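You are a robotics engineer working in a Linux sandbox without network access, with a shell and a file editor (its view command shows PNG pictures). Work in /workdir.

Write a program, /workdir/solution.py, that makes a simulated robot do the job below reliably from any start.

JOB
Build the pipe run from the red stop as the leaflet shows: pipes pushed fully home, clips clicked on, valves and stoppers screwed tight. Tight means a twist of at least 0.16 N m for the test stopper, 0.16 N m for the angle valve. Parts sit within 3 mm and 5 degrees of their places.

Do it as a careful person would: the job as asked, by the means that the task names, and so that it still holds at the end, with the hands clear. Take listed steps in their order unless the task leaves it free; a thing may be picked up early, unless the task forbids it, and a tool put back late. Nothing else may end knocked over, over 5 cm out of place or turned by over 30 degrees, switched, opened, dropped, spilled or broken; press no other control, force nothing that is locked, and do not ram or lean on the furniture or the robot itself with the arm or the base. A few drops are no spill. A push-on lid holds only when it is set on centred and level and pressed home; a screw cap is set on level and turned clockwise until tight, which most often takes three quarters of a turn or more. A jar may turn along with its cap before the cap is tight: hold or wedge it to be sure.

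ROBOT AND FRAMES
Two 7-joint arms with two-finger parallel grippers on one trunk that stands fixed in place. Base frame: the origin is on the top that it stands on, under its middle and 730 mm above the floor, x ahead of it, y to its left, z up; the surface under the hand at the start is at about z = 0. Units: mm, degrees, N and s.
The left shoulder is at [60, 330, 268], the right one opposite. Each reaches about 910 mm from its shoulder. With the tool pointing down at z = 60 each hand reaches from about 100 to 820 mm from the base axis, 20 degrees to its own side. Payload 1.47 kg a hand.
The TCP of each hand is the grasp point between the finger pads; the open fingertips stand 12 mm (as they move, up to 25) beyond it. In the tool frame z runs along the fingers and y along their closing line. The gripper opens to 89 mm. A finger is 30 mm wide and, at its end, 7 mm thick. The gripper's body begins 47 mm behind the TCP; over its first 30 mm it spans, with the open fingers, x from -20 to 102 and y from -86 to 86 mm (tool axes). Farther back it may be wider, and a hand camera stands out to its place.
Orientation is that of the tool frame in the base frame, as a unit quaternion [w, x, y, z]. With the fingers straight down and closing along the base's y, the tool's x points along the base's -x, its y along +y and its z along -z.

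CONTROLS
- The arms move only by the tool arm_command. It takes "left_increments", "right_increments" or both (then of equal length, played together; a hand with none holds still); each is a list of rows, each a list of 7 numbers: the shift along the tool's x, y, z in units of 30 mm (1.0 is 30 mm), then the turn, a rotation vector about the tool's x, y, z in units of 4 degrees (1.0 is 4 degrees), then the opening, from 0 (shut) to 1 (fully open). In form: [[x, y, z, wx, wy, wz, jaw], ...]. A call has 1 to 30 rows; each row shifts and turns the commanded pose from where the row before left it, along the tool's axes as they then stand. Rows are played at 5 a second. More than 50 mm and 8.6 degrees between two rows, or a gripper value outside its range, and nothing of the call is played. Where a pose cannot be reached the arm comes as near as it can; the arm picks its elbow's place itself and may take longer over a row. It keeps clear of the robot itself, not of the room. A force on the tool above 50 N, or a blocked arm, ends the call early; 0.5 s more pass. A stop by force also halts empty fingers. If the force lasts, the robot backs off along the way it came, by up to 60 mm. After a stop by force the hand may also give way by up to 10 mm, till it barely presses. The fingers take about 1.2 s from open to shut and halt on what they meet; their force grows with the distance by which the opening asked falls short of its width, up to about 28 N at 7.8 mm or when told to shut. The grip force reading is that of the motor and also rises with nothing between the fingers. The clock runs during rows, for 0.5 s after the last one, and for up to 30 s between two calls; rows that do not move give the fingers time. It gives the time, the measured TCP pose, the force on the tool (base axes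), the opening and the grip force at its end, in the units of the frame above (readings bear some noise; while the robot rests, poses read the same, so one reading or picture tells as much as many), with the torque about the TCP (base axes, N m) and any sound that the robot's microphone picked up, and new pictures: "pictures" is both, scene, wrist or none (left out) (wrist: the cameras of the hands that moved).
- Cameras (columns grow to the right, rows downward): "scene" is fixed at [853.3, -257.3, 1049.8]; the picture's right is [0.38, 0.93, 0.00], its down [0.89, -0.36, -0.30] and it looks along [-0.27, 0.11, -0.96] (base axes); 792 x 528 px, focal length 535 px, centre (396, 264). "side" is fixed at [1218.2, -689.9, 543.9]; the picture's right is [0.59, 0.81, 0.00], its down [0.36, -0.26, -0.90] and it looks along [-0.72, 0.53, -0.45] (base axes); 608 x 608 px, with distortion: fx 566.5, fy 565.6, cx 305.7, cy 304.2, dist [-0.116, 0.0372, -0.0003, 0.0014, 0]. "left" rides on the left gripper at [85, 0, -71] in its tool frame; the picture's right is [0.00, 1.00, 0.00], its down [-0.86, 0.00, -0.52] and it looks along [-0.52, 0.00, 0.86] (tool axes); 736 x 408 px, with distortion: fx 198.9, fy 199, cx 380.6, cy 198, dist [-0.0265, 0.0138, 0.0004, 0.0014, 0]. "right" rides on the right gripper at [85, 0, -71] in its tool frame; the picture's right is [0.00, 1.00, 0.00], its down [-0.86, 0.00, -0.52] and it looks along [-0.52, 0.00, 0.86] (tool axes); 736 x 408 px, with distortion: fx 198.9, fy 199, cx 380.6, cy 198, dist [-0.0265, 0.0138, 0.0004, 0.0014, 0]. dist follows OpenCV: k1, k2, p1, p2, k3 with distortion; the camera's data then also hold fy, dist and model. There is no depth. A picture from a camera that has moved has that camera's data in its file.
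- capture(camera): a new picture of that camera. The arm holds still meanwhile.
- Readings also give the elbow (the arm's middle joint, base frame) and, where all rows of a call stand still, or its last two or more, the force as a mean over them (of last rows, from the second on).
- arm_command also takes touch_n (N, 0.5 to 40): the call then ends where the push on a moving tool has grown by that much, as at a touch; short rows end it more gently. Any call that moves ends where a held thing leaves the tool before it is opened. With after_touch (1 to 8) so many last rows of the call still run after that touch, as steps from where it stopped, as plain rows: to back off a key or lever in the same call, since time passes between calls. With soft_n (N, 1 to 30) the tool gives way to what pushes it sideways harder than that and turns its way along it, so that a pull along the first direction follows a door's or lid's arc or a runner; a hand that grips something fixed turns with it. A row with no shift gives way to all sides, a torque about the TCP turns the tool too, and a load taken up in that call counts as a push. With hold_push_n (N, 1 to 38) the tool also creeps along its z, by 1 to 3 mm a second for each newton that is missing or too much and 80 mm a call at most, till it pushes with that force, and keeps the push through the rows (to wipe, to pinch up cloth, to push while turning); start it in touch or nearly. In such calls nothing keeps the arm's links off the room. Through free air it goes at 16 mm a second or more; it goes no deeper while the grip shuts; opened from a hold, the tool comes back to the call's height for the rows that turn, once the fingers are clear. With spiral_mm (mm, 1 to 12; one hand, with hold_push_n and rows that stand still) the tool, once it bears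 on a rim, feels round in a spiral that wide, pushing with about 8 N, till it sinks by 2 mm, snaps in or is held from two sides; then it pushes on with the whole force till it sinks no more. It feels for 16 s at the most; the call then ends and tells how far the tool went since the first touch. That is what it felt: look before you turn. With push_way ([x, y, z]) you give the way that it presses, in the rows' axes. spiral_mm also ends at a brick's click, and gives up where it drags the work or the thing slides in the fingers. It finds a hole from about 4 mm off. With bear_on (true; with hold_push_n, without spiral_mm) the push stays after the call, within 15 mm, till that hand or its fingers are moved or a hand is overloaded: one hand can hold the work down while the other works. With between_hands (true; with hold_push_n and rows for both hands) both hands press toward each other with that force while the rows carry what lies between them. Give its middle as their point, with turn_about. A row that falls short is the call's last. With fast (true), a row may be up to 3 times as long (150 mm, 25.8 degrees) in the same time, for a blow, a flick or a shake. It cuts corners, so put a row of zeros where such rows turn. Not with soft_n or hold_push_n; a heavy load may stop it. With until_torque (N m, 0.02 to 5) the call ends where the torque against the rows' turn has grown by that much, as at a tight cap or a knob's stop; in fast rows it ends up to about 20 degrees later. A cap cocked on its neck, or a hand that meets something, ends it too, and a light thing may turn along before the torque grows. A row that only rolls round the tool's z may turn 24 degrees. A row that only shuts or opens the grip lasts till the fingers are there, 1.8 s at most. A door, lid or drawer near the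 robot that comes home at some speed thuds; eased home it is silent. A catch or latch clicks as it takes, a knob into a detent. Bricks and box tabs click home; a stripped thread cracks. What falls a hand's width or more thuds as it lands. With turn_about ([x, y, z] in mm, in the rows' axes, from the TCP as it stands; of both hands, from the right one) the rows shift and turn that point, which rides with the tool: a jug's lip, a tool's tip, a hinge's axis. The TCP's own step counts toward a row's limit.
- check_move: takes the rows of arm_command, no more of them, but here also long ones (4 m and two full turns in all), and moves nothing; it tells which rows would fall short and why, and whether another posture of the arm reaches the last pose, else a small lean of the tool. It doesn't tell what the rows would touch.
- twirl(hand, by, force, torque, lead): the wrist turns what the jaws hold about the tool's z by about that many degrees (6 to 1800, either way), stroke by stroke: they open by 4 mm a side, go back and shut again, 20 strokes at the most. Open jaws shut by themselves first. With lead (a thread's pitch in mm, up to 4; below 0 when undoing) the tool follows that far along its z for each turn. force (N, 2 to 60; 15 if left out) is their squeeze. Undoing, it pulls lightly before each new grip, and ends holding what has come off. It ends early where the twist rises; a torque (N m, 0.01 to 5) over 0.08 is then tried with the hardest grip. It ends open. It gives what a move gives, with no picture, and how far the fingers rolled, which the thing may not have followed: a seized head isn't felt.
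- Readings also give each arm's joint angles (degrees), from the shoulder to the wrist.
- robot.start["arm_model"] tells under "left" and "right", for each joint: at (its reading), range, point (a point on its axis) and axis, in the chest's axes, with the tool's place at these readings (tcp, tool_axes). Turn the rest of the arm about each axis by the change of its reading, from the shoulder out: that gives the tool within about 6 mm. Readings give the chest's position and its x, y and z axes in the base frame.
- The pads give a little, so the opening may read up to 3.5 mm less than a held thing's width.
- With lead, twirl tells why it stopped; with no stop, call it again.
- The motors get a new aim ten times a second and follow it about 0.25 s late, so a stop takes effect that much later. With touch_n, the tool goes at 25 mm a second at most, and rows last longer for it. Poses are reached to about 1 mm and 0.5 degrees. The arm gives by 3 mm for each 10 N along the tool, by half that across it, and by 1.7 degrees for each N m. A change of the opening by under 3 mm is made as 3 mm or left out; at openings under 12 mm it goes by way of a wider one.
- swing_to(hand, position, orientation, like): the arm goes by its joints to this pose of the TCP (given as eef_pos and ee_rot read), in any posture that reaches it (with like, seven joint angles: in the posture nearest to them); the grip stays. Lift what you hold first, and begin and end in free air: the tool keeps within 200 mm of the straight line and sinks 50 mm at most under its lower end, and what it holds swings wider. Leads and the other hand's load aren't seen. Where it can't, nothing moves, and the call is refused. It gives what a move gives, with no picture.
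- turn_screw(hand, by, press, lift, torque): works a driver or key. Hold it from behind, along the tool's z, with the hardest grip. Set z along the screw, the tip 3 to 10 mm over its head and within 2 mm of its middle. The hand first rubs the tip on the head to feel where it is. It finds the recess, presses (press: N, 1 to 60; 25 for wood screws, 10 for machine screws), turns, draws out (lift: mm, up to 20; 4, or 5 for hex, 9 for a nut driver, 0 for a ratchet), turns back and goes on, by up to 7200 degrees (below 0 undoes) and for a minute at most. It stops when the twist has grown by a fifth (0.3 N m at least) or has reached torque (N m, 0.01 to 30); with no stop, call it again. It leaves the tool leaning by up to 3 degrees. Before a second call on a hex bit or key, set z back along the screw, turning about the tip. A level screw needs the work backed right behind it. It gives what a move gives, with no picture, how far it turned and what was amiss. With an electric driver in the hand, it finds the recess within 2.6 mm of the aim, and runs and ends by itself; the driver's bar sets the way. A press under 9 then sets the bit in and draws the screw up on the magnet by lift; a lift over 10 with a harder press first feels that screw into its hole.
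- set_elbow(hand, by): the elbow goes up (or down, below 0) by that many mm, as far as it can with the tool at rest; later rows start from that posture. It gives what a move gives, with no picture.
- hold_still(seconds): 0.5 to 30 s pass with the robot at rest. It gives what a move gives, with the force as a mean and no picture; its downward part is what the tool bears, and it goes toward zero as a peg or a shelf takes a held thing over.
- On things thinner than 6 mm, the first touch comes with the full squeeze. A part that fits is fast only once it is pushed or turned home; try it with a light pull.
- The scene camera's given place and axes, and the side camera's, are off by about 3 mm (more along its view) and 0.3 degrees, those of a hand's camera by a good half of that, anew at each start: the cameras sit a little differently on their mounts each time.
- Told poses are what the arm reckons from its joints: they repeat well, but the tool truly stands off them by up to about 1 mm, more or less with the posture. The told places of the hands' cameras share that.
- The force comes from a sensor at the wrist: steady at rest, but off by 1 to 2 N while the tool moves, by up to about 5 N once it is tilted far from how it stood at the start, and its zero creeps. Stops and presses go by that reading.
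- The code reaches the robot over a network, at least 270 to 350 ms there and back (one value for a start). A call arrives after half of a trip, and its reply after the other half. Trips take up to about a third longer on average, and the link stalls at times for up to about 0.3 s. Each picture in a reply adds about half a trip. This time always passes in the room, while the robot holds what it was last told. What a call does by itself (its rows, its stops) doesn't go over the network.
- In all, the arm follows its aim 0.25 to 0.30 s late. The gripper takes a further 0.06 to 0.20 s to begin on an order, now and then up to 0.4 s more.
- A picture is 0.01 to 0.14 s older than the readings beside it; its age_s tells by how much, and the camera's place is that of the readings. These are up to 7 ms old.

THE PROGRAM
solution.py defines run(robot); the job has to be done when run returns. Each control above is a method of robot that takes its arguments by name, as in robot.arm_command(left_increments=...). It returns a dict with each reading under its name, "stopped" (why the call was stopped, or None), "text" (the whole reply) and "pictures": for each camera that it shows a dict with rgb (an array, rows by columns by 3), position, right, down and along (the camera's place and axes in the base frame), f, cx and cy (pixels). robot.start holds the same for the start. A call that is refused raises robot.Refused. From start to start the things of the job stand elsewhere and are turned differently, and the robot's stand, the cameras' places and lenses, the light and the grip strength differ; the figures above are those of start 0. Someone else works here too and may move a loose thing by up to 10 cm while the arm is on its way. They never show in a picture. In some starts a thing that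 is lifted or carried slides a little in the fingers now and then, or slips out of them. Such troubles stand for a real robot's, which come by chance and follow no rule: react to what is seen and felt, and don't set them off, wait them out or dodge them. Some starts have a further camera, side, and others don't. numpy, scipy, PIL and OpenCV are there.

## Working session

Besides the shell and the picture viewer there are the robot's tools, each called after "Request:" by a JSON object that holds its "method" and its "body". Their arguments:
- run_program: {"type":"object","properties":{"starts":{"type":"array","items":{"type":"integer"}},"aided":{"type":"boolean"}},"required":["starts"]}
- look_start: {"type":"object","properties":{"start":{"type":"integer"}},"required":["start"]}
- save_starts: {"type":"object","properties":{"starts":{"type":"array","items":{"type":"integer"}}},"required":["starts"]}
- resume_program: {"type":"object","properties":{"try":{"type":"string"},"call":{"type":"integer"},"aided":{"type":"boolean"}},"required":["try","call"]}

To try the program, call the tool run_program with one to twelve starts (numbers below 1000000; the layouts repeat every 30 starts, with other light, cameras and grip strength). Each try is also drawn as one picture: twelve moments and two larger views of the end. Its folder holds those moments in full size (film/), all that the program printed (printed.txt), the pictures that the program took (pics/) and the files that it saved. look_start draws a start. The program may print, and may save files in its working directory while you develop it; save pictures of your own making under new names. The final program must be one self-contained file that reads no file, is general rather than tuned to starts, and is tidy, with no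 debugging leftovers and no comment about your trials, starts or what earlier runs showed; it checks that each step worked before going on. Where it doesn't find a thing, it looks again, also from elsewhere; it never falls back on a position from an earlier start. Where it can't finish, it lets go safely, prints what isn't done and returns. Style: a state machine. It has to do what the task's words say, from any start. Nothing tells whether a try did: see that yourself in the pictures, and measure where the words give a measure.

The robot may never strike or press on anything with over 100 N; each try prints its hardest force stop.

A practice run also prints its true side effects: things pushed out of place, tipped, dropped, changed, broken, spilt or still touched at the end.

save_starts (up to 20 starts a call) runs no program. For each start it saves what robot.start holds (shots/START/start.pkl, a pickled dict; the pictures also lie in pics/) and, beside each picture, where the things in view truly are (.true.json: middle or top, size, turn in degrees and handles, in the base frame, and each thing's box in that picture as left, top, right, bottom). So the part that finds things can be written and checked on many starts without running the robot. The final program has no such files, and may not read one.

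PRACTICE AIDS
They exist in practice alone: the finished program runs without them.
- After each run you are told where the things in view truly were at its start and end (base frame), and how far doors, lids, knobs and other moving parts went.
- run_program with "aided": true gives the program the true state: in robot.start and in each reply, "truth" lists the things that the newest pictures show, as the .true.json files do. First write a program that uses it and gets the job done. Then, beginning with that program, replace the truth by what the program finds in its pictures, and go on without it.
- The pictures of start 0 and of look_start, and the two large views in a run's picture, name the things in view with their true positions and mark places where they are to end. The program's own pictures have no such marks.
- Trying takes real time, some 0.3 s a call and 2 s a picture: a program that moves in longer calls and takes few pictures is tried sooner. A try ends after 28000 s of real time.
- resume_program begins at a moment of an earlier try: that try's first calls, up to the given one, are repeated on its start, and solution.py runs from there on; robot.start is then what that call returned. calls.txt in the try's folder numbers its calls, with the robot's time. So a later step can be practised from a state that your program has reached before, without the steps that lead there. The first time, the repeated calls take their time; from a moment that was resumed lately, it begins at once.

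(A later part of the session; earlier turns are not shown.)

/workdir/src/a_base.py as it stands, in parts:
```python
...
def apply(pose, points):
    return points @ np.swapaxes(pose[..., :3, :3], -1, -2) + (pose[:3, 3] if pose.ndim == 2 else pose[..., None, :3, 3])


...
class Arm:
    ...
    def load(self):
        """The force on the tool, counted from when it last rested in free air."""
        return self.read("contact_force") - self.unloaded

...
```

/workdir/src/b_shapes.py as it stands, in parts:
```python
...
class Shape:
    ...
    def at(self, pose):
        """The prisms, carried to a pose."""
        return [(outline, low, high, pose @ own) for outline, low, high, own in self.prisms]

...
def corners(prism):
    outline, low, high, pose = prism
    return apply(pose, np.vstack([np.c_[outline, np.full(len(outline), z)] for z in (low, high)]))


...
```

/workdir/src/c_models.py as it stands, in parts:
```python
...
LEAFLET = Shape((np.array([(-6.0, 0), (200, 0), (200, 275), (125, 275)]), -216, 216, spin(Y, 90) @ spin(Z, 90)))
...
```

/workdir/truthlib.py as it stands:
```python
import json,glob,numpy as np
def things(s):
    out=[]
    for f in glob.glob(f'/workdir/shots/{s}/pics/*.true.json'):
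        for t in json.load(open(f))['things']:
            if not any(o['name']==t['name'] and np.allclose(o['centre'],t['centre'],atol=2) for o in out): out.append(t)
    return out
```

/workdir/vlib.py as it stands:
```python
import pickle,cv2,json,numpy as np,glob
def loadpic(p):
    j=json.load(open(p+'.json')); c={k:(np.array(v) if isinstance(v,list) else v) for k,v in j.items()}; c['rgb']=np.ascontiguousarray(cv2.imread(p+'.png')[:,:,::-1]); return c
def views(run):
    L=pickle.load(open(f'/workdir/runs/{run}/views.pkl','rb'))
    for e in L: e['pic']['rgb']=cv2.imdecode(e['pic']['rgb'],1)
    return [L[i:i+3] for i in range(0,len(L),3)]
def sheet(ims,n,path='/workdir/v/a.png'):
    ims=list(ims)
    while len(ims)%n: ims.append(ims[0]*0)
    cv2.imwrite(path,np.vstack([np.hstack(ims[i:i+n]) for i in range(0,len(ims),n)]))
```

```bash
cd /workdir; for s in 22 1 13 26 3; do echo == $s; grep -B2 -E 'blocked|leant|out of reach' runs/030_start$s/trace.txt | grep -v '^--' | sed 's/ M \[[^]]*\]//; s/ F \[[^]]*\]//; s/  */ /g; s/arm_c//; s/approached as far as the arm can//; s/{.touch_n.: [0-9.]*}/T/' | cut -c1-175 | head -24; done
```

```text
== 22
4.1 l  30 [433.5 382.9 286.3] gap 88.8 J [-108 -74 55 121 56 109 176] the left upper arm leant on something, up to 12 N | stops so far: 1 | stopped in row 16 (left hand): the 
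5.4 l  30 [433.8 381.4 286.7] gap 88.8 J [-108 -74 54 121 57 110 175] the left upper arm leant on something, up to 21 N | stops so far: 2 | stopped in row 3 (left hand): the a
7.6 l  30 [426.4 381.7 298.1] gap 88.8 J [-108 -74 52 121 56 112 175] the left upper arm leant on something, up to 32 N | hardest press of base, trunk or arm so far: 32 N | st
9.9 l  30 [419. 382.8 311.4] gap 88.8 J [-111 -76 50 120 56 116 175] the left upper arm leant on something, up to 51 N | hardest press of base, trunk or arm so far: 48 N | sto
== 1
679.6 r  6 T [ 640.2 -110.9 44.3] gap 54.7 J [ 35 65 -38 53 40 91 12] 
681.8 r  1 [ 640.3 -110.8 44.9] gap 42.8 J [ 35 65 -38 53 40 91 13] 
688.1 r  27 [ 619.4 -123.9 130.5] gap 42.8 J [ 80 72 -72 81 14 71 80] the right upper arm leant on something, up to 53 N | hardest press of base, trunk or arm so far: 51 N | s
745.4 r  1 [544.5 -36.4 105.2] gap 42.8 J [ 8 56 3 73 53 98 -136] hardest press of base, trunk or arm so far: 51 N | stops so far: 1
748.5 r  11 T [545. -36.2 69.9] gap 42.8 J [ 8 60 3 71 53 97 -138] hardest press of base, trunk or arm so far: 51 N | stops so far: 1
750.4 r  5 T [544.5 -36.4 54.3] gap 42.8 J [ 8 62 4 70 52 96 -138] the right upper arm leant on something, up to 6 N | hardest press of base, trunk or arm so far: 51 N | stops
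752.8 r  9 T [545.1 -36.3 48.4] gap 42.8 J [ 7 62 4 69 52 96 -138] the right upper arm leant on something, up to 15 N | hardest press of base, trunk or arm so far: 51 N | stop
754.5 r  1 [545.1 -36.4 48.4] gap 57.2 J [ 7 62 4 69 52 96 -138] the right upper arm leant on something, up to 9 N | hardest press of base, trunk or arm so far: 51 N | stops s
756.4 r  4 [544.3 -36.8 98.7] gap 57.2 J [ 7 56 4 73 52 97 -136] the right upper arm leant on something, up to 9 N | hardest press of base, trunk or arm so far: 51 N | stops s
797.7 l  6 T [530.7 -19.8 68.9] gap 27.4 J [ 170 -53 -119 96 -51 64 -74] hardest press of base, trunk or arm so far: 51 N | stops so far: 1
799.3 l  1 [530.6 -19.7 69. ] gap 15.8 J [ 170 -53 -119 96 -51 64 -74] hardest press of base, trunk or arm so far: 51 N | stops so far: 1
803.8 l  27 [491.1 -98.3 132.3] gap 15.8 J [175 -74 -90 85 -74 91 24] left hand out of reach, : row 17 (row 17: joint 1 at its end (1 is at the shoulder); sho
848.7 l  5 T [530.6 -20.3 54.8] gap 54.7 J [163 -79 -95 93 -79 85 26] hardest press of base, trunk or arm so far: 51 N | stops so far: 1
850.9 l  1 [530.4 -20.2 54.8] gap 42.8 J [163 -79 -95 93 -79 85 26] hardest press of base, trunk or arm so far: 51 N | stops so far: 1
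853.7 l  13 [489.5 -99.3 118.1] gap 42.8 J [175 -74 -92 86 -74 89 5] left hand out of reach, : row 9 (row 9: joint 1 at its end (1 is at the shoulder); short
896.9 l  6 T [531.2 -20.6 68. ] gap 27.4 J [ 164 -69 -102 94 -69 77 113] hardest press of base, trunk or arm so far: 51 N | stops so far: 1
898.5 l  1 [531.2 -20.6 68.1] gap 15.8 J [ 164 -69 -102 94 -69 77 113] hardest press of base, trunk or arm so far: 51 N | stops so far: 1
901.2 l  13 [491.6 -97.5 131.8] gap 15.8 J [175 -73 -91 84 -73 91 96] left hand out of reach, : row 8 (row 8: joint 1 at its end (1 is at the shoulder); short
1529.7 r  6 T [629.8 -74.3 44.4] gap 35.3 J [ 43 59 -28 62 12 77 -64] hardest press of base, trunk or arm so far: 51 N | stops so far: 1
1531.4 r  1 [630.1 -74.5 45.4] gap 29.5 J [ 43 59 -28 62 12 78 -64] hardest press of base, trunk or arm so far: 51 N | stops so far: 1
1538.0 r  30 [ 635.8 -252.7 135.4] gap 29.5 J [ 66 74 -71 76 10 80 60] the right upper arm leant on something, up to 64 N | hardest press of base, trunk or arm so far: 87 N | 
1539.1 r  1 [ 636. -253.2 135.6] gap 29.5 J [ 66 74 -71 76 10 80 60] the right upper arm leant on something, up to 6 N | hardest press of base, trunk or arm so far: 87 N | sto
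== 13
281.4 r  6 [541.6 62.6 89.2] gap 88.4 J [ 173 -70 -102 83 -69 82 33] 
284.1 r  6 [459.2 84.8 87.5] gap 88.4 J [ 171 -67 -100 96 -68 79 44] 
289.2 r  12 [539.3 79.6 93.8] gap 88.4 J [175 -81 -89 79 -81 93 -4] right hand out of reach, : row 9 (row 9: joint 1 at its end (1 is at the shoulder); shor
792.5 r  6 T [627.5 -58.3 43. ] gap 54.8 J [ 36 60 -36 66 57 84 44] 
794.7 r  1 [627.2 -58.5 42.7] gap 43.3 J [ 37 60 -38 66 59 85 43] 
801.0 r  22 [571.5 -26.8 116.4] gap 43.3 J [ 85 77 -69 70 10 82 103] the right forearm leant on something, up to 57 N | hardest press of base, trunk or arm so far: 57 N | stop
850.5 r  6 T [633.1 -65.7 41. ] gap 54.8 J [ 41 56 -37 73 51 75 45] hardest press of base, trunk or arm so far: 57 N | stops so far: 1
852.5 r  1 [633.1 -65.8 41.2] gap 42.9 J [ 41 56 -37 73 51 75 45] hardest press of base, trunk or arm so far: 57 N | stops so far: 1
857.7 r  18 [656.6 -36.3 131.2] gap 42.9 J [ 85 76 -71 81 8 54 91] the right forearm leant on something, up to 52 N | hardest press of base, trunk or arm so far: 57 N | stops 
1253.6 r  6 T [630.3 51.4 40.5] gap 54.8 J [ 161 -95 -101 67 -29 59 -86] hardest press of base, trunk or arm so far: 57 N | stops so far: 2
1256.0 r  1 [630.3 51.3 40.7] gap 42.9 J [ 161 -95 -101 67 -29 59 -86] hardest press of base, trunk or arm so far: 57 N | stops so far: 2
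1260.3 r  24 [526. 73.8 124.6] gap 42.9 J [175 -74 -93 76 -67 92 -25] right hand out of reach, : row 16 (row 16: joint 1 at its end (1 is at the shoulder); sh
1330.1 r  6 T [629.1 51.3 39.9] gap 54.8 J [ 161 -96 -100 67 -29 60 -86] hardest press of base, trunk or arm so far: 57 N | stops so far: 2
1332.3 r  1 [628.8 51.2 39.5] gap 43.3 J [ 160 -96 -100 68 -29 59 -85] hardest press of base, trunk or arm so far: 57 N | stops so far: 2
1336.9 r  24 [525.8 73.7 125.8] gap 43.3 J [176 -74 -93 75 -67 92 -26] right hand out of reach, : row 16 (row 16: joint 1 at its end (1 is at the shoulder); sh
1409.4 r  6 T [626.4 50.9 39.8] gap 54.8 J [ 160 -96 -100 68 -30 60 -86] hardest press of base, trunk or arm so far: 57 N | stops so far: 2
1411.7 r  1 [627.6 51.2 40. ] gap 43.3 J [ 160 -96 -100 68 -30 59 -86] hardest press of base, trunk or arm so far: 57 N | stops so far: 2
1416.0 r  24 [524.7 74.2 125.3] gap 43.3 J [176 -75 -92 75 -68 93 -26] right hand out of reach, : row 16 (row 16: joint 1 at its end (1 is at the shoulder); sh
1483.3 r  6 T [624.9 51.7 39.2] gap 54.8 J [ 160 -96 -100 69 -30 58 -86] hardest press of base, trunk or arm so far: 57 N | stops so far: 2
1485.5 r  1 [624.8 51.7 39.4] gap 42.9 J [ 159 -96 -101 70 -30 57 -85] hardest press of base, trunk or arm so far: 57 N | stops so far: 2
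1490.0 r  24 [523.4 73.7 124.7] gap 42.9 J [175 -76 -91 76 -69 94 -25] right hand out of reach, : row 16 (row 16: joint 1 at its end (1 is at the shoulder); sh
1509.9 r  1 [622.9 51.3 94.5] gap 88.8 J [157 -99 -89 72 -42 64 -76] hardest press of base, trunk or arm so far: 57 N | stops so far: 2
1515.3 r  22 [595.4 -24.2 87.9] gap 88.8 J [ 167 -58 -116 86 -54 70 22] hardest press of base, trunk or arm so far: 57 N | stops so far: 2
1517.9 r  6 [594.1 48.6 87.7] gap 88.8 J [176 -81 -92 70 -81 92 29] right hand out of reach, : row 4 (row 4: joint 1 at its end (1 is at the shoulder); shor
== 26
1223.4 l  1 [677.1 191.8 98.1] gap 54.9 J [ 27 53 -40 71 59 85 50] 
1224.5 l  1 [677.1 191.8 98.1] gap 54.9 J [ 27 53 -40 71 59 85 50] 
1227.6 l  11 T [677.3 192. 64.1] gap 54.9 J [ 26 56 -38 72 60 82 49] the left upper arm leant on something, up to 12 N
1229.5 l  5 T [677.7 192.4 50.3] gap 54.9 J [ 26 57 -38 72 60 81 48] the left upper arm leant on something, up to 22 N
1231.9 l  7 T [677.3 192. 43.2] gap 54.9 J [ 26 58 -37 72 61 80 48] the left upper arm leant on something, up to 26 N
1233.1 l  1 T [677.4 192.8 41.9] gap 54.9 J [ 26 58 -37 72 61 80 47] the left upper arm leant on something, up to 28 N
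1235.3 l  1 [677. 192.8 42.3] gap 42.8 J [ 26 58 -37 72 61 80 47] the left upper arm leant on something, up to 32 N
1239.8 l  19 [663.9 149.3 116.2] gap 42.8 J [ 74 73 -71 80 18 64 88] the left upper arm leant on something, up to 50 N | hardest press of base, trunk or arm so far: 69 N | sto
1240.9 l  1 [663.9 148.9 115.8] gap 42.8 J [ 74 73 -71 80 18 64 88] the left upper arm leant on something, up to 30 N | hardest press of base, trunk or arm so far: 69 N | stop
1245.1 l  15 [677.1 195.4 97. ] gap 42.8 J [ 26 53 -39 71 58 85 51] the left upper arm leant on something, up to 30 N | hardest press of base, trunk or arm so far: 69 N | stop
1247.1 l  1 [678.1 193.4 97.3] gap 42.8 J [ 26 53 -39 71 58 84 52] hardest press of base, trunk or arm so far: 69 N | stops so far: 1
1250.2 l  11 T [677.4 192.2 62.1] gap 42.8 J [ 26 56 -38 72 59 81 50] hardest press of base, trunk or arm so far: 69 N | stops so far: 1
1251.9 l  4 T [677.7 192.3 49.8] gap 42.8 J [ 26 57 -37 72 59 80 50] the left upper arm leant on something, up to 17 N | hardest press of base, trunk or arm so far: 69 N | sto
1254.5 l  9 T [678.1 193.4 43. ] gap 42.8 J [ 25 58 -37 72 59 80 49] the left upper arm leant on something, up to 18 N | hardest press of base, trunk or arm so far: 69 N | sto
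1256.2 l  1 [678. 193.4 43.1] gap 57.1 J [ 25 58 -37 72 59 80 49] the left upper arm leant on something, up to 10 N | hardest press of base, trunk or arm so far: 69 N | stops 
1258.1 l  4 [677.3 193.2 97. ] gap 57.1 J [ 26 52 -38 72 56 83 52] the left upper arm leant on something, up to 10 N | hardest press of base, trunk or arm so far: 69 N | stops
1284.1 l  11 T [678.5 194.1 62.6] gap 54.9 J [ 25 55 -36 72 59 81 50] hardest press of base, trunk or arm so far: 69 N | stops so far: 1
1285.8 l  4 T [677.5 193.8 49.7] gap 54.9 J [ 25 56 -36 73 59 80 49] hardest press of base, trunk or arm so far: 69 N | stops so far: 1
1288.0 l  6 T [678.2 193.4 43.6] gap 54.9 J [ 25 57 -35 72 59 79 49] the left upper arm leant on something, up to 5 N | hardest press of base, trunk or arm so far: 69 N | stop
1289.1 l  1 T [678.2 193.3 42.4] gap 54.9 J [ 25 57 -35 72 59 79 48] the left upper arm leant on something, up to 5 N | hardest press of base, trunk or arm so far: 69 N | stop
1291.4 l  1 [678.5 193.4 42.4] gap 42.8 J [ 24 57 -35 72 59 79 49] the left upper arm leant on something, up to 5 N | hardest press of base, trunk or arm so far: 69 N | stops 
1298.5 l  30 [667.9 189.3 111.2] gap 42.8 J [ 5 45 -14 87 71 80 -125] the left upper arm leant on something, up to 7 N | hardest press of base, trunk or arm so far: 69 N | sto
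== 3
```

View /workdir/runs/030_start22/film.png

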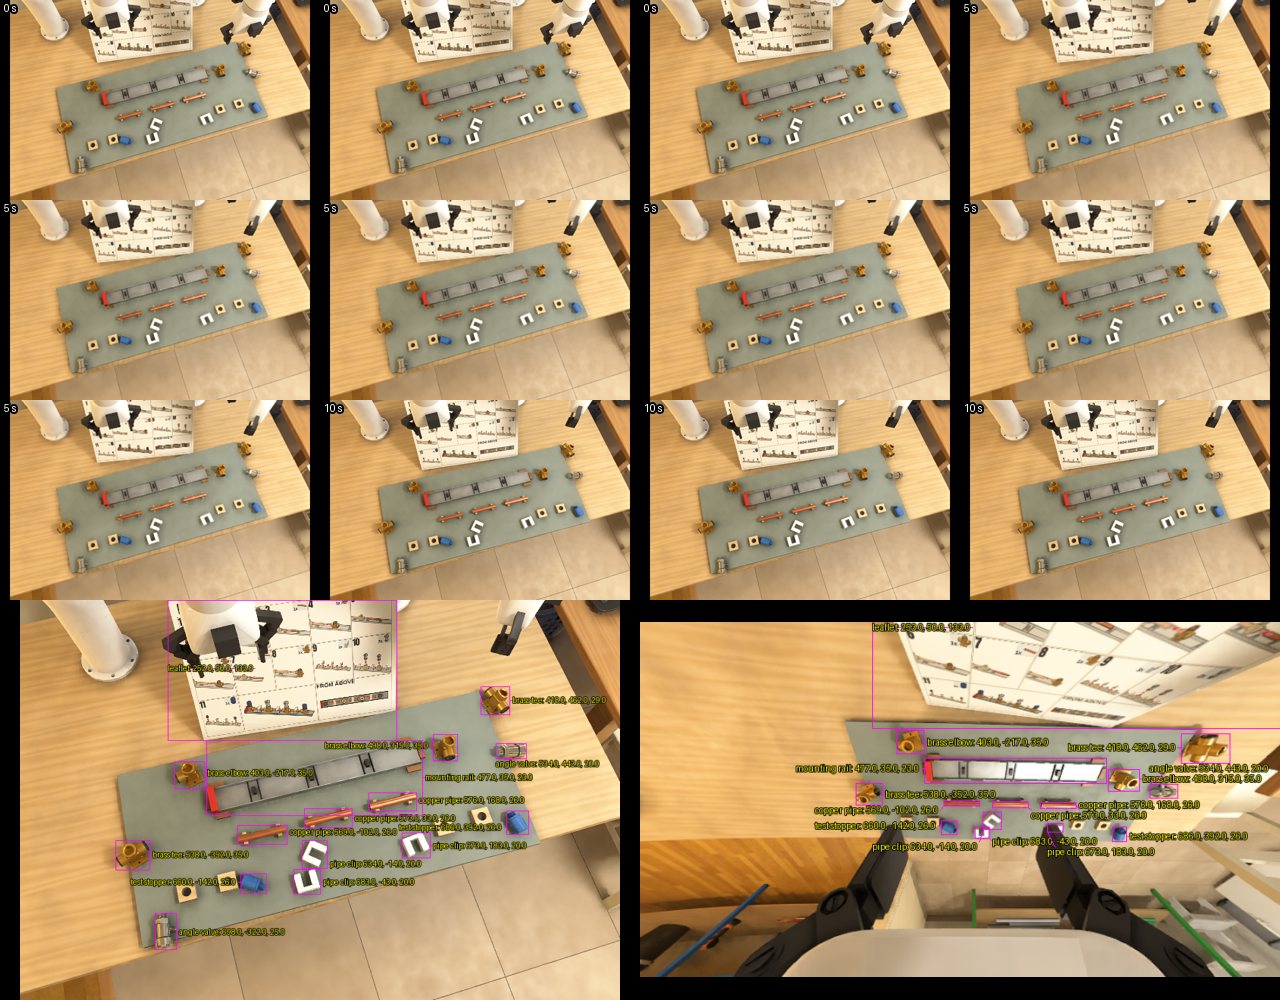

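```bash
cd /workdir && python - <<'E'
import pickle,numpy as np
np.set_printoptions(suppress=True,linewidth=200,precision=3)
S=pickle.load(open('shots/0/start.pkl','rb'))
for h in('left','right'):
    m=S['arm_model'][h]
    for k,v in m.items(): print(h,k,np.array(v).tolist())
for s in range(30):
    S=pickle.load(open(f'shots/{s}/start.pkl','rb'))
    print(s,*[str(np.round(S[h+'_joint angles']).astype(int))+str(np.round(S[h+'_eef_pos']).astype(int))+str(np.round(S[h+'_elbow']).astype(int)) for h in('left','right')],S['chest position'] if s<3 else '')
E
grep -h park runs/028_start{5,13,24}/log.txt | sed 's/.*J //' | cut -c1-60
```

```text
left at [15.52, 10.63, 21.18, 85.55, -3.83, 84.52, -143.35]
left range [[-175.0, 175.0], [-116.0, 118.0], [-175.0, 175.0], [-3.0, 181.0], [-175.0, 175.0], [-95.0, 178.0], [-175.0, 175.0]]
left point [[60.0, 330.0, 0.0], [60.0, 330.0, 0.0], [112.1, 315.5, 288.0], [153.4, 284.4, 279.0], [435.6, 80.2, 323.3], [435.6, 80.2, 323.3], [496.5, 34.7, 226.3]]
left axis [[0.0, 0.0, -1.0], [0.2676, 0.9635, 0.0], [-0.1778, 0.0494, -0.9828], [0.5917, 0.8034, -0.0667], [-0.7977, 0.5954, 0.0954], [0.5982, 0.8014, -0.0002], [0.0, 0.0002, 1.0]]
left slides [False, False, False, False, False, False, False]
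left tcp [496.5, 34.7, 76.5]
left tool_axes [[-1.0, 0.0016, 0.0], [0.0016, 1.0, -0.0002], [0.0, -0.0002, -1.0]]
right at [82.07, -45.64, -47.82, 116.33, -32.27, 96.88, -139.89]
right range [[-175.0, 175.0], [-116.0, 118.0], [-175.0, 175.0], [-3.0, 181.0], [-175.0, 175.0], [-95.0, 178.0], [-175.0, 175.0]]
right point [[60.0, -330.0, 0.0], [60.0, -330.0, 0.0], [31.1, -537.5, 204.9], [73.0, -518.5, 230.1], [353.8, -336.3, 336.3], [353.8, -336.3, 336.3], [412.0, -287.4, 239.4]]
right axis [[0.0, 0.0, 1.0], [-0.9904, 0.138, 0.0], [-0.0987, -0.7082, 0.6991], [-0.5935, 0.6058, 0.5299], [0.7597, 0.6391, 0.1203], [-0.6437, 0.7653, -0.0003], [0.0005, 0.0, -1.0]]
right slides [False, False, False, False, False, False, False]
right tcp [412.1, -287.4, 89.6]
right tool_axes [[-1.0, 0.0007, -0.0005], [0.0007, 1.0, 0.0], [0.0005, 0.0, -1.0]]
0 [  16   11   21   86   -4   84 -143][496  34 344][153 284 547] [  82  -46  -48  116  -32   97 -140][ 412 -288  358][  73 -518  498] [-0.0, -0.1, 268.1]
1 [  70  -29  -50  119  -22   81 -153][452 281 310][ 60 449 541] [  60  -22  -21  117   -8   84 -139][ 372 -123  350][  45 -394  558] [-0.0, -0.1, 268.1]
2 [  40  -14  -14  122   -4   72 -153][432 165 286][ 51 354 565] [  76  -40  -46  130  -28   81 -138][ 399 -235  285][  59 -494  517] [-0.0, -0.1, 268.2]
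3 [  53  -32  -19  127  -10   84 -142][348 180 338][  5 430 543] [  57  -26  -21  127   -9   78 -140][ 365 -145  309][  29 -411  553] 
4 [  62  -29  -24  126  -12   81 -138][360 154 322][ 32 427 548] [  83  -18  -51  119  -14   73 -142][ 440 -145  283][  93 -394  557] 
5 [  71  -21  -50  116  -16   79 -154][465 246 311][ 73 414 553] [  42   -8  -13  117   -2   71 -150][ 446 -124  277][  76 -332  565] 
6 [  61  -25  -23  119  -10   84 -139][366 140 350][ 39 411 554] [  76  -38  -44  124  -25   87 -139][ 399 -234  325][  58 -486  522] 
7 [-59 -23  43 119  16  78 158][456 381 310][ 51 245 553] [  27    4    9  108   -1   68 -144][461 -42 256][ 119 -291  557] 
8 [  39  -15  -14  124   -4   70 -154][430 171 272][ 49 356 564] [  83  -22  -51  122  -18   73 -140][ 434 -161  274][  91 -413  552] 
9 [  36  -26  -17  127   -7   78 -157][401 232 309][  4 390 554] [  83  -21  -52  124  -18   71 -141][ 434 -161  263][  92 -411  553] 
10 [  83  -37  -51  129  -28   78 -136][412 212 270][ 81 482 523] [  46  -15   -7  116   -2   78 -141][382 -86 324][  48 -352  565] 
11 [  83  -42  -47  123  -29   89 -135][401 232 325][ 77 502 511] [  49  -15  -11  121   -3   74 -141][381 -90 300][  49 -358  564] 
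12 [  53  -39  -19  127  -12   90 -143][328 214 356][-14 455 528] [  99  -23  -68  119  -22   72 -139][ 465 -164  258][ 124 -417  545] 
13 [  82  -41  -48  126  -29   84 -135][403 228 301][ 76 499 512] [  41   -7  -12  121   -2   66 -150][ 446 -124  250][  79 -329  565] 
14 [  38  -18  -16  129   -5   69 -155][420 194 264][ 34 368 562] [  61  -29  -24  126  -12   81 -138][ 359 -157  321][  30 -428  547] 
15 [  61  -24  -23  123   -9   80 -138][369 131 323][ 42 406 555] [  58  -28  -21  122  -10   85 -140][ 358 -157  348][  26 -420  550] 
16 [  39  -16  -15  125   -4   71 -154][426 180 278][ 42 362 563] [  42   -8  -13  116   -2   72 -150][ 446 -123  286][  76 -332  565] 
17 [  39  -15  -14  123   -4   71 -153][430 171 282][ 47 357 564] [  80  -31  -49  126  -24   77 -139][ 418 -199  282][  78 -457  537] 
18 [  33  -33  -17  128   -9   84 -160][374 273 332][-29 407 541] [  61  -22  -22  118   -8   83 -138][ 372 -122  343][  46 -396  558] 
19 [-42 -13  20 118   5  74 157][456 466 299][ 60 306 565] [   8   20   30   89  -10   74 -141][537 -26 257][ 199 -285  528] 
20 [  62  -29  -24  126  -12   81 -138][359 157 320][ 31 430 547] [  83  -24  -51  124  -19   72 -140][ 431 -168  270][  89 -422  550] 
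21 [-24 -10   8 122   1  68 163][469 443 259][ 64 324 566] [   4   27   35   82  -15   76 -140][566 -28 251][ 227 -287  511] 
22 [-61 -23  53 123  20  73 164][470 329 271][ 55 233 549] [  41  -12   -2  109    0   83 -141][384 -74 354][  52 -339  565] 
23 [  51  -63  -24  149  -21   91 -141][267 286 278][-74 528 446] [  24    4   13   95   -1   81 -143][462 -32 331][ 122 -289  556] 
24 [-24 -11   8 115   2  76 164][468 437 312][ 57 321 566] [  26    8   14  104   -2   68 -140][463  -8 250][ 138 -279  551] 
25 [  39  -18  -15  123   -5   75 -154][422 189 299][ 35 368 562] [  83  -17  -50  118  -14   74 -142][ 440 -142  290][  94 -390  558] 
26 [ -9 -19  -7 118  -2  80 165][426 443 334][ 15 330 562] [  27    9   14  102   -2   70 -139][462  -1 255][ 140 -276  550] 
27 [  80  -51  -44  127  -33   94 -134][376 270 323][ 58 538 481] [  30   -5    0  115    0   70 -150][ 451 -104  272][  84 -316  564] 
28 [  62  -35  -25  126  -14   87 -138][344 187 345][ 19 456 535] [  83  -20  -53  125  -17   68 -141][ 436 -156  247][  94 -402  555] 
29 [  82  -38  -51  131  -30   78 -135][407 220 262][ 78 490 518] [  22   -1    5  111    0   70 -154][ 483 -121  269][ 102 -309  562] 
[ 29 -45 -45 124 -30  91  33] (81 2) t 4.6 
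[ 29 -45 -45 124 -30  91  33] (81 -1) t 9.2 
[ 29 -45 -45 124 -30  91  33] (80 1) t 78.7 
[ 29 -44 -45 123 -30  91  33] (81 -2) t 143.8 
[ 29 -45 -45 124 -30  91  33] (80 1) t 4.3 
[ 29 -45 -45 124 -30  91  33] (81 -2) t 9.0 
[ 29 -44 -45 123 -30  91  33] (81 2) t 82.8 
[ 29 -45 -45 124 -30  91  33] (81 -2) t 154.7 
[ 29 -45 -45 124 -30  91  33] (80 2) t 3.6 
[ 29 -45 -45 123 -30  91  33] (81 -2) t 8.1 
[ 29 -45 -45 124 -30  91  33] (81 2) t 90.3 
[ 30 -45 -45 124 -30  91  33] (81 -1) t 151.2 
```

```bash
cd /workdir && cat > /tmp/s26.py <<'E'
import sys; sys.path.insert(0,'/workdir')
from dv import *
from truthlib import things
R=pickle.load(open('/workdir/layouts.pkl','rb'))
for s in range(30):
    Wb,L,Lf=R[s]; c=corners(LEAFLET.at(Lf)[0]); top=c[c[:,2]>270]; front=top[np.argsort(-top[:,0])]
    t=[t for t in things(s) if 'leaf' in t['name']]
    print(s,int(Wb[1,3]),[tuple(map(int,q[:2])) for q in apply(Lf,np.array([[-216,125,275],[216,125,275]]))],(t[0]['centre'],t[0]['yaw'],t[0].get('size')) if t else '')
ims=[]
for s in (0,1,7,22,23,26):
    f=f'shots/{s}/pics/000_side.png'
    if os.path.exists(f): ims.append(cv2.imread(f)); print(s,ims[-1].shape)
sheet(ims[:3],3)
E
python /tmp/s26.py; head -5 runs/030_start22/calls.txt | cut -c1-300
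```

```text
0 -120 [(184, -335), (185, 96)] 
1 -20 [(200, -239), (177, 191)] ([222.0, -22.0, 133.0], 93.0, [420.0, 193.0, 265.0])
2 -120 [(199, -377), (192, 54)] ([229.0, -161.0, 133.0], 91.0, [420.0, 193.0, 265.0])
3 -20 [(210, -180), (150, 247)] ([213.0, 38.0, 133.0], 98.0, [420.0, 193.0, 265.0])
4 -20 [(196, -299), (189, 132)] ([226.0, -83.0, 133.0], 91.0, [420.0, 193.0, 265.0])
5 -70 [(184, -285), (185, 146)] 
6 -20 [(171, -209), (172, 223)] ([205.0, 7.0, 133.0], 90.0, [420.0, 193.0, 265.0])
7 30 [(184, -185), (185, 246)] 
8 -20 [(176, -298), (177, 134)] ([210.0, -82.0, 133.0], 90.0, [420.0, 193.0, 265.0])
9 -20 [(162, -259), (177, 172)] ([203.0, -45.0, 133.0], 88.0, [420.0, 193.0, 265.0])
10 -20 [(196, -309), (181, 122)] ([222.0, -92.0, 133.0], 92.0, [420.0, 193.0, 265.0])
11 30 [(211, -254), (129, 169)] ([203.0, -36.0, 133.0], 101.0, [420.0, 193.0, 265.0])
12 -20 [(184, -235), (185, 196)] 
13 80 [(209, -133), (202, 298)] ([239.0, 83.0, 133.0], 91.0, [420.0, 193.0, 265.0])
14 -20 [(204, -205), (144, 222)] ([207.0, 13.0, 133.0], 98.0, [420.0, 193.0, 265.0])
15 -20 [(211, -207), (174, 223)] ([226.0, 11.0, 133.0], 95.0, [420.0, 193.0, 265.0])
16 -20 [(184, -235), (185, 196)] 
17 -20 [(196, -244), (181, 187)] ([222.0, -27.0, 133.0], 92.0, [420.0, 193.0, 265.0])
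18 80 [(156, -200), (193, 230)] ([208.0, 12.0, 133.0], 85.0, [420.0, 193.0, 265.0])
19 80 [(184, -135), (185, 296)] 
20 -20 [(186, -187), (156, 243)] ([204.0, 30.0, 133.0], 94.0, [420.0, 193.0, 265.0])
21 80 [(184, -135), (185, 296)] 
22 30 [(156, -171), (209, 257)] ([216.0, 39.0, 133.0], 83.0, [420.0, 193.0, 265.0])
23 80 [(189, -183), (152, 247)] ([204.0, 35.0, 133.0], 95.0, [420.0, 193.0, 265.0])
24 80 [(184, -135), (185, 296)] 
25 -20 [(184, -235), (185, 196)] 
26 80 [(184, -135), (185, 296)] 
27 -20 [(184, -235), (185, 196)] 
28 -20 [(184, -235), (185, 196)] 
29 -20 [(184, -235), (185, 196)] 
0 (608, 608, 3)
1 (608, 608, 3)
7 (608, 608, 3)
22 (608, 608, 3)
23 (608, 608, 3)
26 (608, 608, 3)
1 4.1 s arm_command
2 5.4 s arm_command
3 7.6 s arm_command
4 9.9 s arm_command
```

View /workdir/v/a.png

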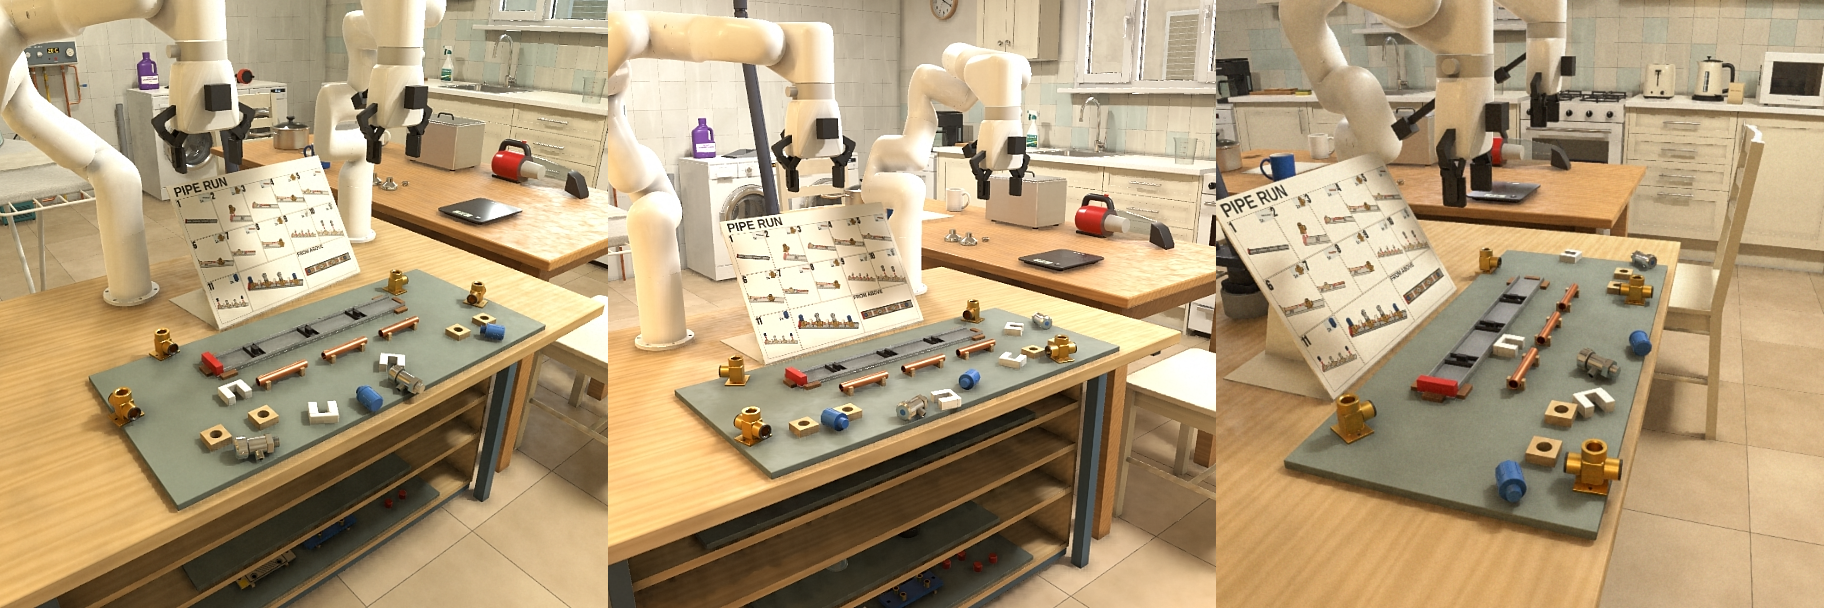

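```bash
cd /workdir; wc -l src/*.py; cat mk; cat src/a_base.py
```

```text
  258 src/a_base.py
   84 src/b_shapes.py
   41 src/c_models.py
  122 src/d_vision.py
   30 src/dev.py
   88 src/e_survey.py
  105 src/f_kinds.py
  129 src/g_world.py
  109 src/h_planner.py
   83 src/i_hand.py
  489 src/j_job.py
   24 src/t_clip.py
   32 src/t_collect.py
    8 src/t_valve.py
 1602 total
#!/bin/bash
cd /workdir; M="src/a_base.py src/b_shapes.py src/c_models.py src/d_vision.py src/e_survey.py src/f_kinds.py src/g_world.py src/h_planner.py src/i_hand.py src/j_job.py"
if [ "$1" = final ]; then cat $M | grep -v '#DEV' > solution.py; else cat $M src/dev.py $1 > solution.py; fi
python -c "import ast;ast.parse(open('solution.py').read())"; python -m pyflakes solution.py 2>/dev/null | head
from dataclasses import dataclass, replace
from enum import Enum
from functools import cache
from itertools import product

import cv2
import numpy as np
from scipy.spatial.transform import Rotation

# ----------------------------------------------------------------- geometry
# Poses are 4 x 4 matrices in the base frame; units are mm, degrees and N.

X, Y, Z = np.eye(3)


def unit(v):
    return v / (np.linalg.norm(v, axis=-1, keepdims=True) + 1e-12)


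def dot(a, b):
    return np.sum(a * b, axis=-1)


def wrap(angle):
    return (angle + 180) % 360 - 180


def bearing(v):
    return np.degrees(np.arctan2(v[..., 1], v[..., 0]))


def angle_between(a, b):
    return np.degrees(np.arccos(np.clip(dot(unit(a), unit(b)), -1, 1)))


def shift(x=0.0, y=0.0, z=0.0):
    pose = np.eye(4)
    pose[:3, 3] = x, y, z
    return pose


def spin(axis, degrees=1.0):
    """The turn about an axis through the origin; the axis's length scales the angle."""
    pose = np.eye(4)
    pose[:3, :3] = Rotation.from_rotvec(np.radians(degrees) * np.asarray(axis, float)).as_matrix()
    return pose


def turn_of(pose):
    return np.degrees(Rotation.from_matrix(pose[:3, :3]).as_rotvec())


def tipped(a, b):
    """The smallest turn that takes direction a to direction b."""
    return spin(unit(np.cross(a, b) + 1e-9 * Y), angle_between(a, b))


def placed(pose, position):
    pose = pose.copy()
    pose[:3, 3] = position
    return pose


def moved(pose, offset):
    return placed(pose, pose[:3, 3] + offset)


def apply(pose, points):
    return points @ np.swapaxes(pose[..., :3, :3], -1, -2) + (pose[:3, 3] if pose.ndim == 2 else pose[..., None, :3, 3])


inv = np.linalg.inv
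DOWN = np.diag([1.0, -1, -1, 1])    # fingers down, hand camera toward +x


def turns(axis, angles):
    return np.array([spin(axis, angle) for angle in angles])


def every(firsts, seconds):
    """Each of the first poses followed by each of the second."""
    return (np.asarray(firsts)[:, None] @ np.asarray(seconds)).reshape(-1, 4, 4)


def grid(xs, ys, step, z=0.0):
    """Level points at most a step apart, x growing with the columns and y with the rows."""
    x, y = np.meshgrid(*(np.linspace(low, high, int(np.ceil((high - low) / step)) + 1) for low, high in (xs, ys)))
    return np.dstack([x, y, np.full(x.shape, z)])


def line(start, end, step):
    """Poses from start (left out) to end, at most step mm and 8 degrees apart."""
    way, turn = end[:3, 3] - start[:3, 3], turn_of(inv(start) @ end)
    count = int(max(np.linalg.norm(way) / step, np.linalg.norm(turn) / 8)) + 1
    return [moved(start @ spin(turn, k / count), way * k / count) for k in range(1, count + 1)]


# --------------------------------------------------------------------- arms

FULL_GAP = 88.9


class Setback(Exception):
    """Something did not go as planned; the step is looked at afresh."""


def fingertip(gap):
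    """How far the fingertips stand beyond the TCP at an opening."""
    return np.sqrt(55 ** 2 - (gap / 2 - 9) ** 2) - 29.6


class Arm:
    """One arm: its reach, its commanded pose and its moves."""

    UPPER, FORE, FORE_BEND, WRIST_BACK, WRIST_OUT = 297.7, 351.2, np.radians(12.75), 247.0, 76.0

    def __init__(self, robot, name, readings):
        self.robot, self.name, self.readings = robot, name, readings
        self.shoulder = np.add(robot.start["chest position"], robot.start["arm_model"][name]["point"][0])
        self.side = np.sign(self.shoulder[1])
        self.aim = self.pose()
        self.opening = min(self.gap(), FULL_GAP)
        self.unloaded = self.read("contact_force")
        self.snaps = 0

    def read(self, what):
        return np.array(self.readings[f"{self.name}_{what}"], float)

    def pose(self):
        pose = shift(*self.read("eef_pos"))
        pose[:3, :3] = Rotation.from_quat(np.roll(self.read("ee_rot"), -1)).as_matrix()
        return pose

    def gap(self):
        return float(self.read("finger_gap"))

    def load(self):
        """The force on the tool, counted from when it last rested in free air."""
        return self.read("contact_force") - self.unloaded

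    def posture(self, poses):
        """With the elbow up: wrist centre, forearm direction, wrist bend and wrist roll at these tool poses."""
        along, camera = poses[..., :3, 2], poses[..., :3, 0]
        forearm = unit((poses[..., :3, 3] - self.shoulder) * (1, 1, 0))
        for _ in range(8):
            out = unit(forearm - dot(forearm, along)[..., None] * along)
            wrist = poses[..., :3, 3] - self.WRIST_BACK * along - self.WRIST_OUT * out
            span = np.linalg.norm(wrist - self.shoulder, axis=-1, keepdims=True)
            ray = (wrist - self.shoulder) / span
            cosine = (self.FORE ** 2 + span ** 2 - self.UPPER ** 2) / (2 * self.FORE * span)
            dip = np.arccos(np.clip(cosine, -1, 1)) + self.FORE_BEND
            forearm = ray * np.cos(dip) - unit(Z - ray[..., 2:] * ray) * np.sin(dip)
        roll = np.degrees(np.arctan2(-dot(np.cross(out, camera), along), dot(out, camera)))
        return wrist, forearm, angle_between(forearm, along), roll

    def ease(self, poses):
        """How far the poses keep from the limits of reach, wrist bend and wrist roll; below 0 is out of reach."""
        wrist, _, bend, roll = self.posture(poses)
        span = np.linalg.norm(wrist - self.shoulder, axis=-1)
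        return np.min([(628 - span) / 2, (span - 200) / 2, bend - 22, 140 - bend, (150 - np.abs(roll)) / 2], axis=0)

    def sweep(self, start, end):
        """Poses from start to end that roll the wrist the way round that its joint allows."""
        ends = []
        for pose in start, end:
            lean = tipped(-Z, pose[:3, 2])
            heading = bearing((inv(lean) @ pose)[:3, 0]) - bearing(pose[:3, 3] - self.shoulder)
            roll = self.posture(pose)[3]
            ends.append(np.r_[pose[:3, 3], turn_of(lean), roll + wrap(heading - roll)])
        poses = [start]
        change = ends[1] - ends[0]
        count = int(max(np.linalg.norm(change[:3]) / 38, (np.linalg.norm(change[3:6]) + abs(change[6])) / 7)) + 1
        for k in range(1, count + 1):
            now = ends[0] + change * k / count
            turn = spin(now[3:6]) @ spin(Z, now[6] + bearing(now[:3] - self.shoulder)) @ DOWN
            poses += line(poses[-1], placed(turn, now[:3]), 45)
        return poses[1:]

    def call(self, control, **arguments):
        reply = getattr(self.robot, control)(**arguments)
        self.readings.update(reply)
        self.snaps += any(said.startswith("heard") and "snap" in said for said in reply["text"].splitlines())
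        trace(self, control, arguments, reply)  #DEV
        return reply

    def play(self, poses, rest=0, **options):
        """Runs through the poses, then rests for some rows. Returns why it was stopped, or None."""
        rows = []
        for pose in list(poses) + [poses[-1] if len(poses) else self.aim] * rest:
            step = inv(self.aim) @ pose
            rows.append(np.r_[step[:3, 3] / 30, turn_of(step) / 4, self.opening / FULL_GAP].round(6).tolist())
            self.aim = pose
        for first in range(0, len(rows), 30):
            reply = self.call("arm_command", **{f"{self.name}_increments": rows[first:first + 30]}, **options)
            if reply["stopped"]:
                self.aim = self.pose()
                return reply["stopped"]
        return None

    def follow(self, poses, rest=0):
        stopped = self.play(poses, rest)
        if stopped:
            raise Setback(stopped)

    def move(self, pose, step=30, rest=0):
        self.follow(line(self.aim, pose, step), rest)

    def nudge(self, offset, step=30, rest=0):
        self.move(moved(self.aim, offset), step, rest)

    def grip(self, opening):
        self.opening = min(opening, FULL_GAP)
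        self.follow([], rest=1)

    def tare(self):
        self.unloaded = self.read("contact_force")

    def settle(self, position):
        """Goes to a position close by and corrects what the joints' friction leaves."""
        for _ in range(4):
            error = position - self.pose()[:3, 3]
            if np.abs(error[:2]).max() < 0.4:
                break
            self.nudge(0.9 * error, step=5, rest=1)

    def feel(self, offset, force, step):
        """Moves by the offset or until a touch. Tells whether there was one."""
        stopped = self.play(line(self.aim, moved(self.aim, offset), step), touch_n=force)
        if stopped and "force on the tool changed" not in stopped:
            raise Setback(stopped)
        return bool(stopped)

    def lower(self, pose, beyond=0.0, force=3.5):
        """Feels its way straight down to the pose or a little beyond. Returns how far above it the tool stops."""
        for _ in range(12):
            error = pose[:3, 3] - self.pose()[:3, 3]
            far = -error[2] > 12
            drop = min(-error[2] - 7, 35) if far else beyond - error[2]
            if drop < 0.6 or self.load()[2] > force or self.feel(np.r_[0.8 * error[:2], -drop], force, 3.5 if far else 1.3):
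                break
        return self.pose()[2, 3] - pose[2, 3]

    def press(self, force):
        """Presses down in steps till the force is met or something snaps."""
        snaps = self.snaps
        for _ in range(20):
            if self.load()[2] > force or self.snaps > snaps:
                break
            self.nudge(-1.5 * Z, rest=1)

    def relax(self, resting=1.0):
        """Gives way to the load on the tool, all but a light downward push."""
        for _ in range(8):
            load = self.load()
            load[2] = max(load[2] - resting, min(load[2], 0))
            if np.linalg.norm(load) < 1.3:
                break
            self.nudge(0.25 * load, step=3, rest=1)
```

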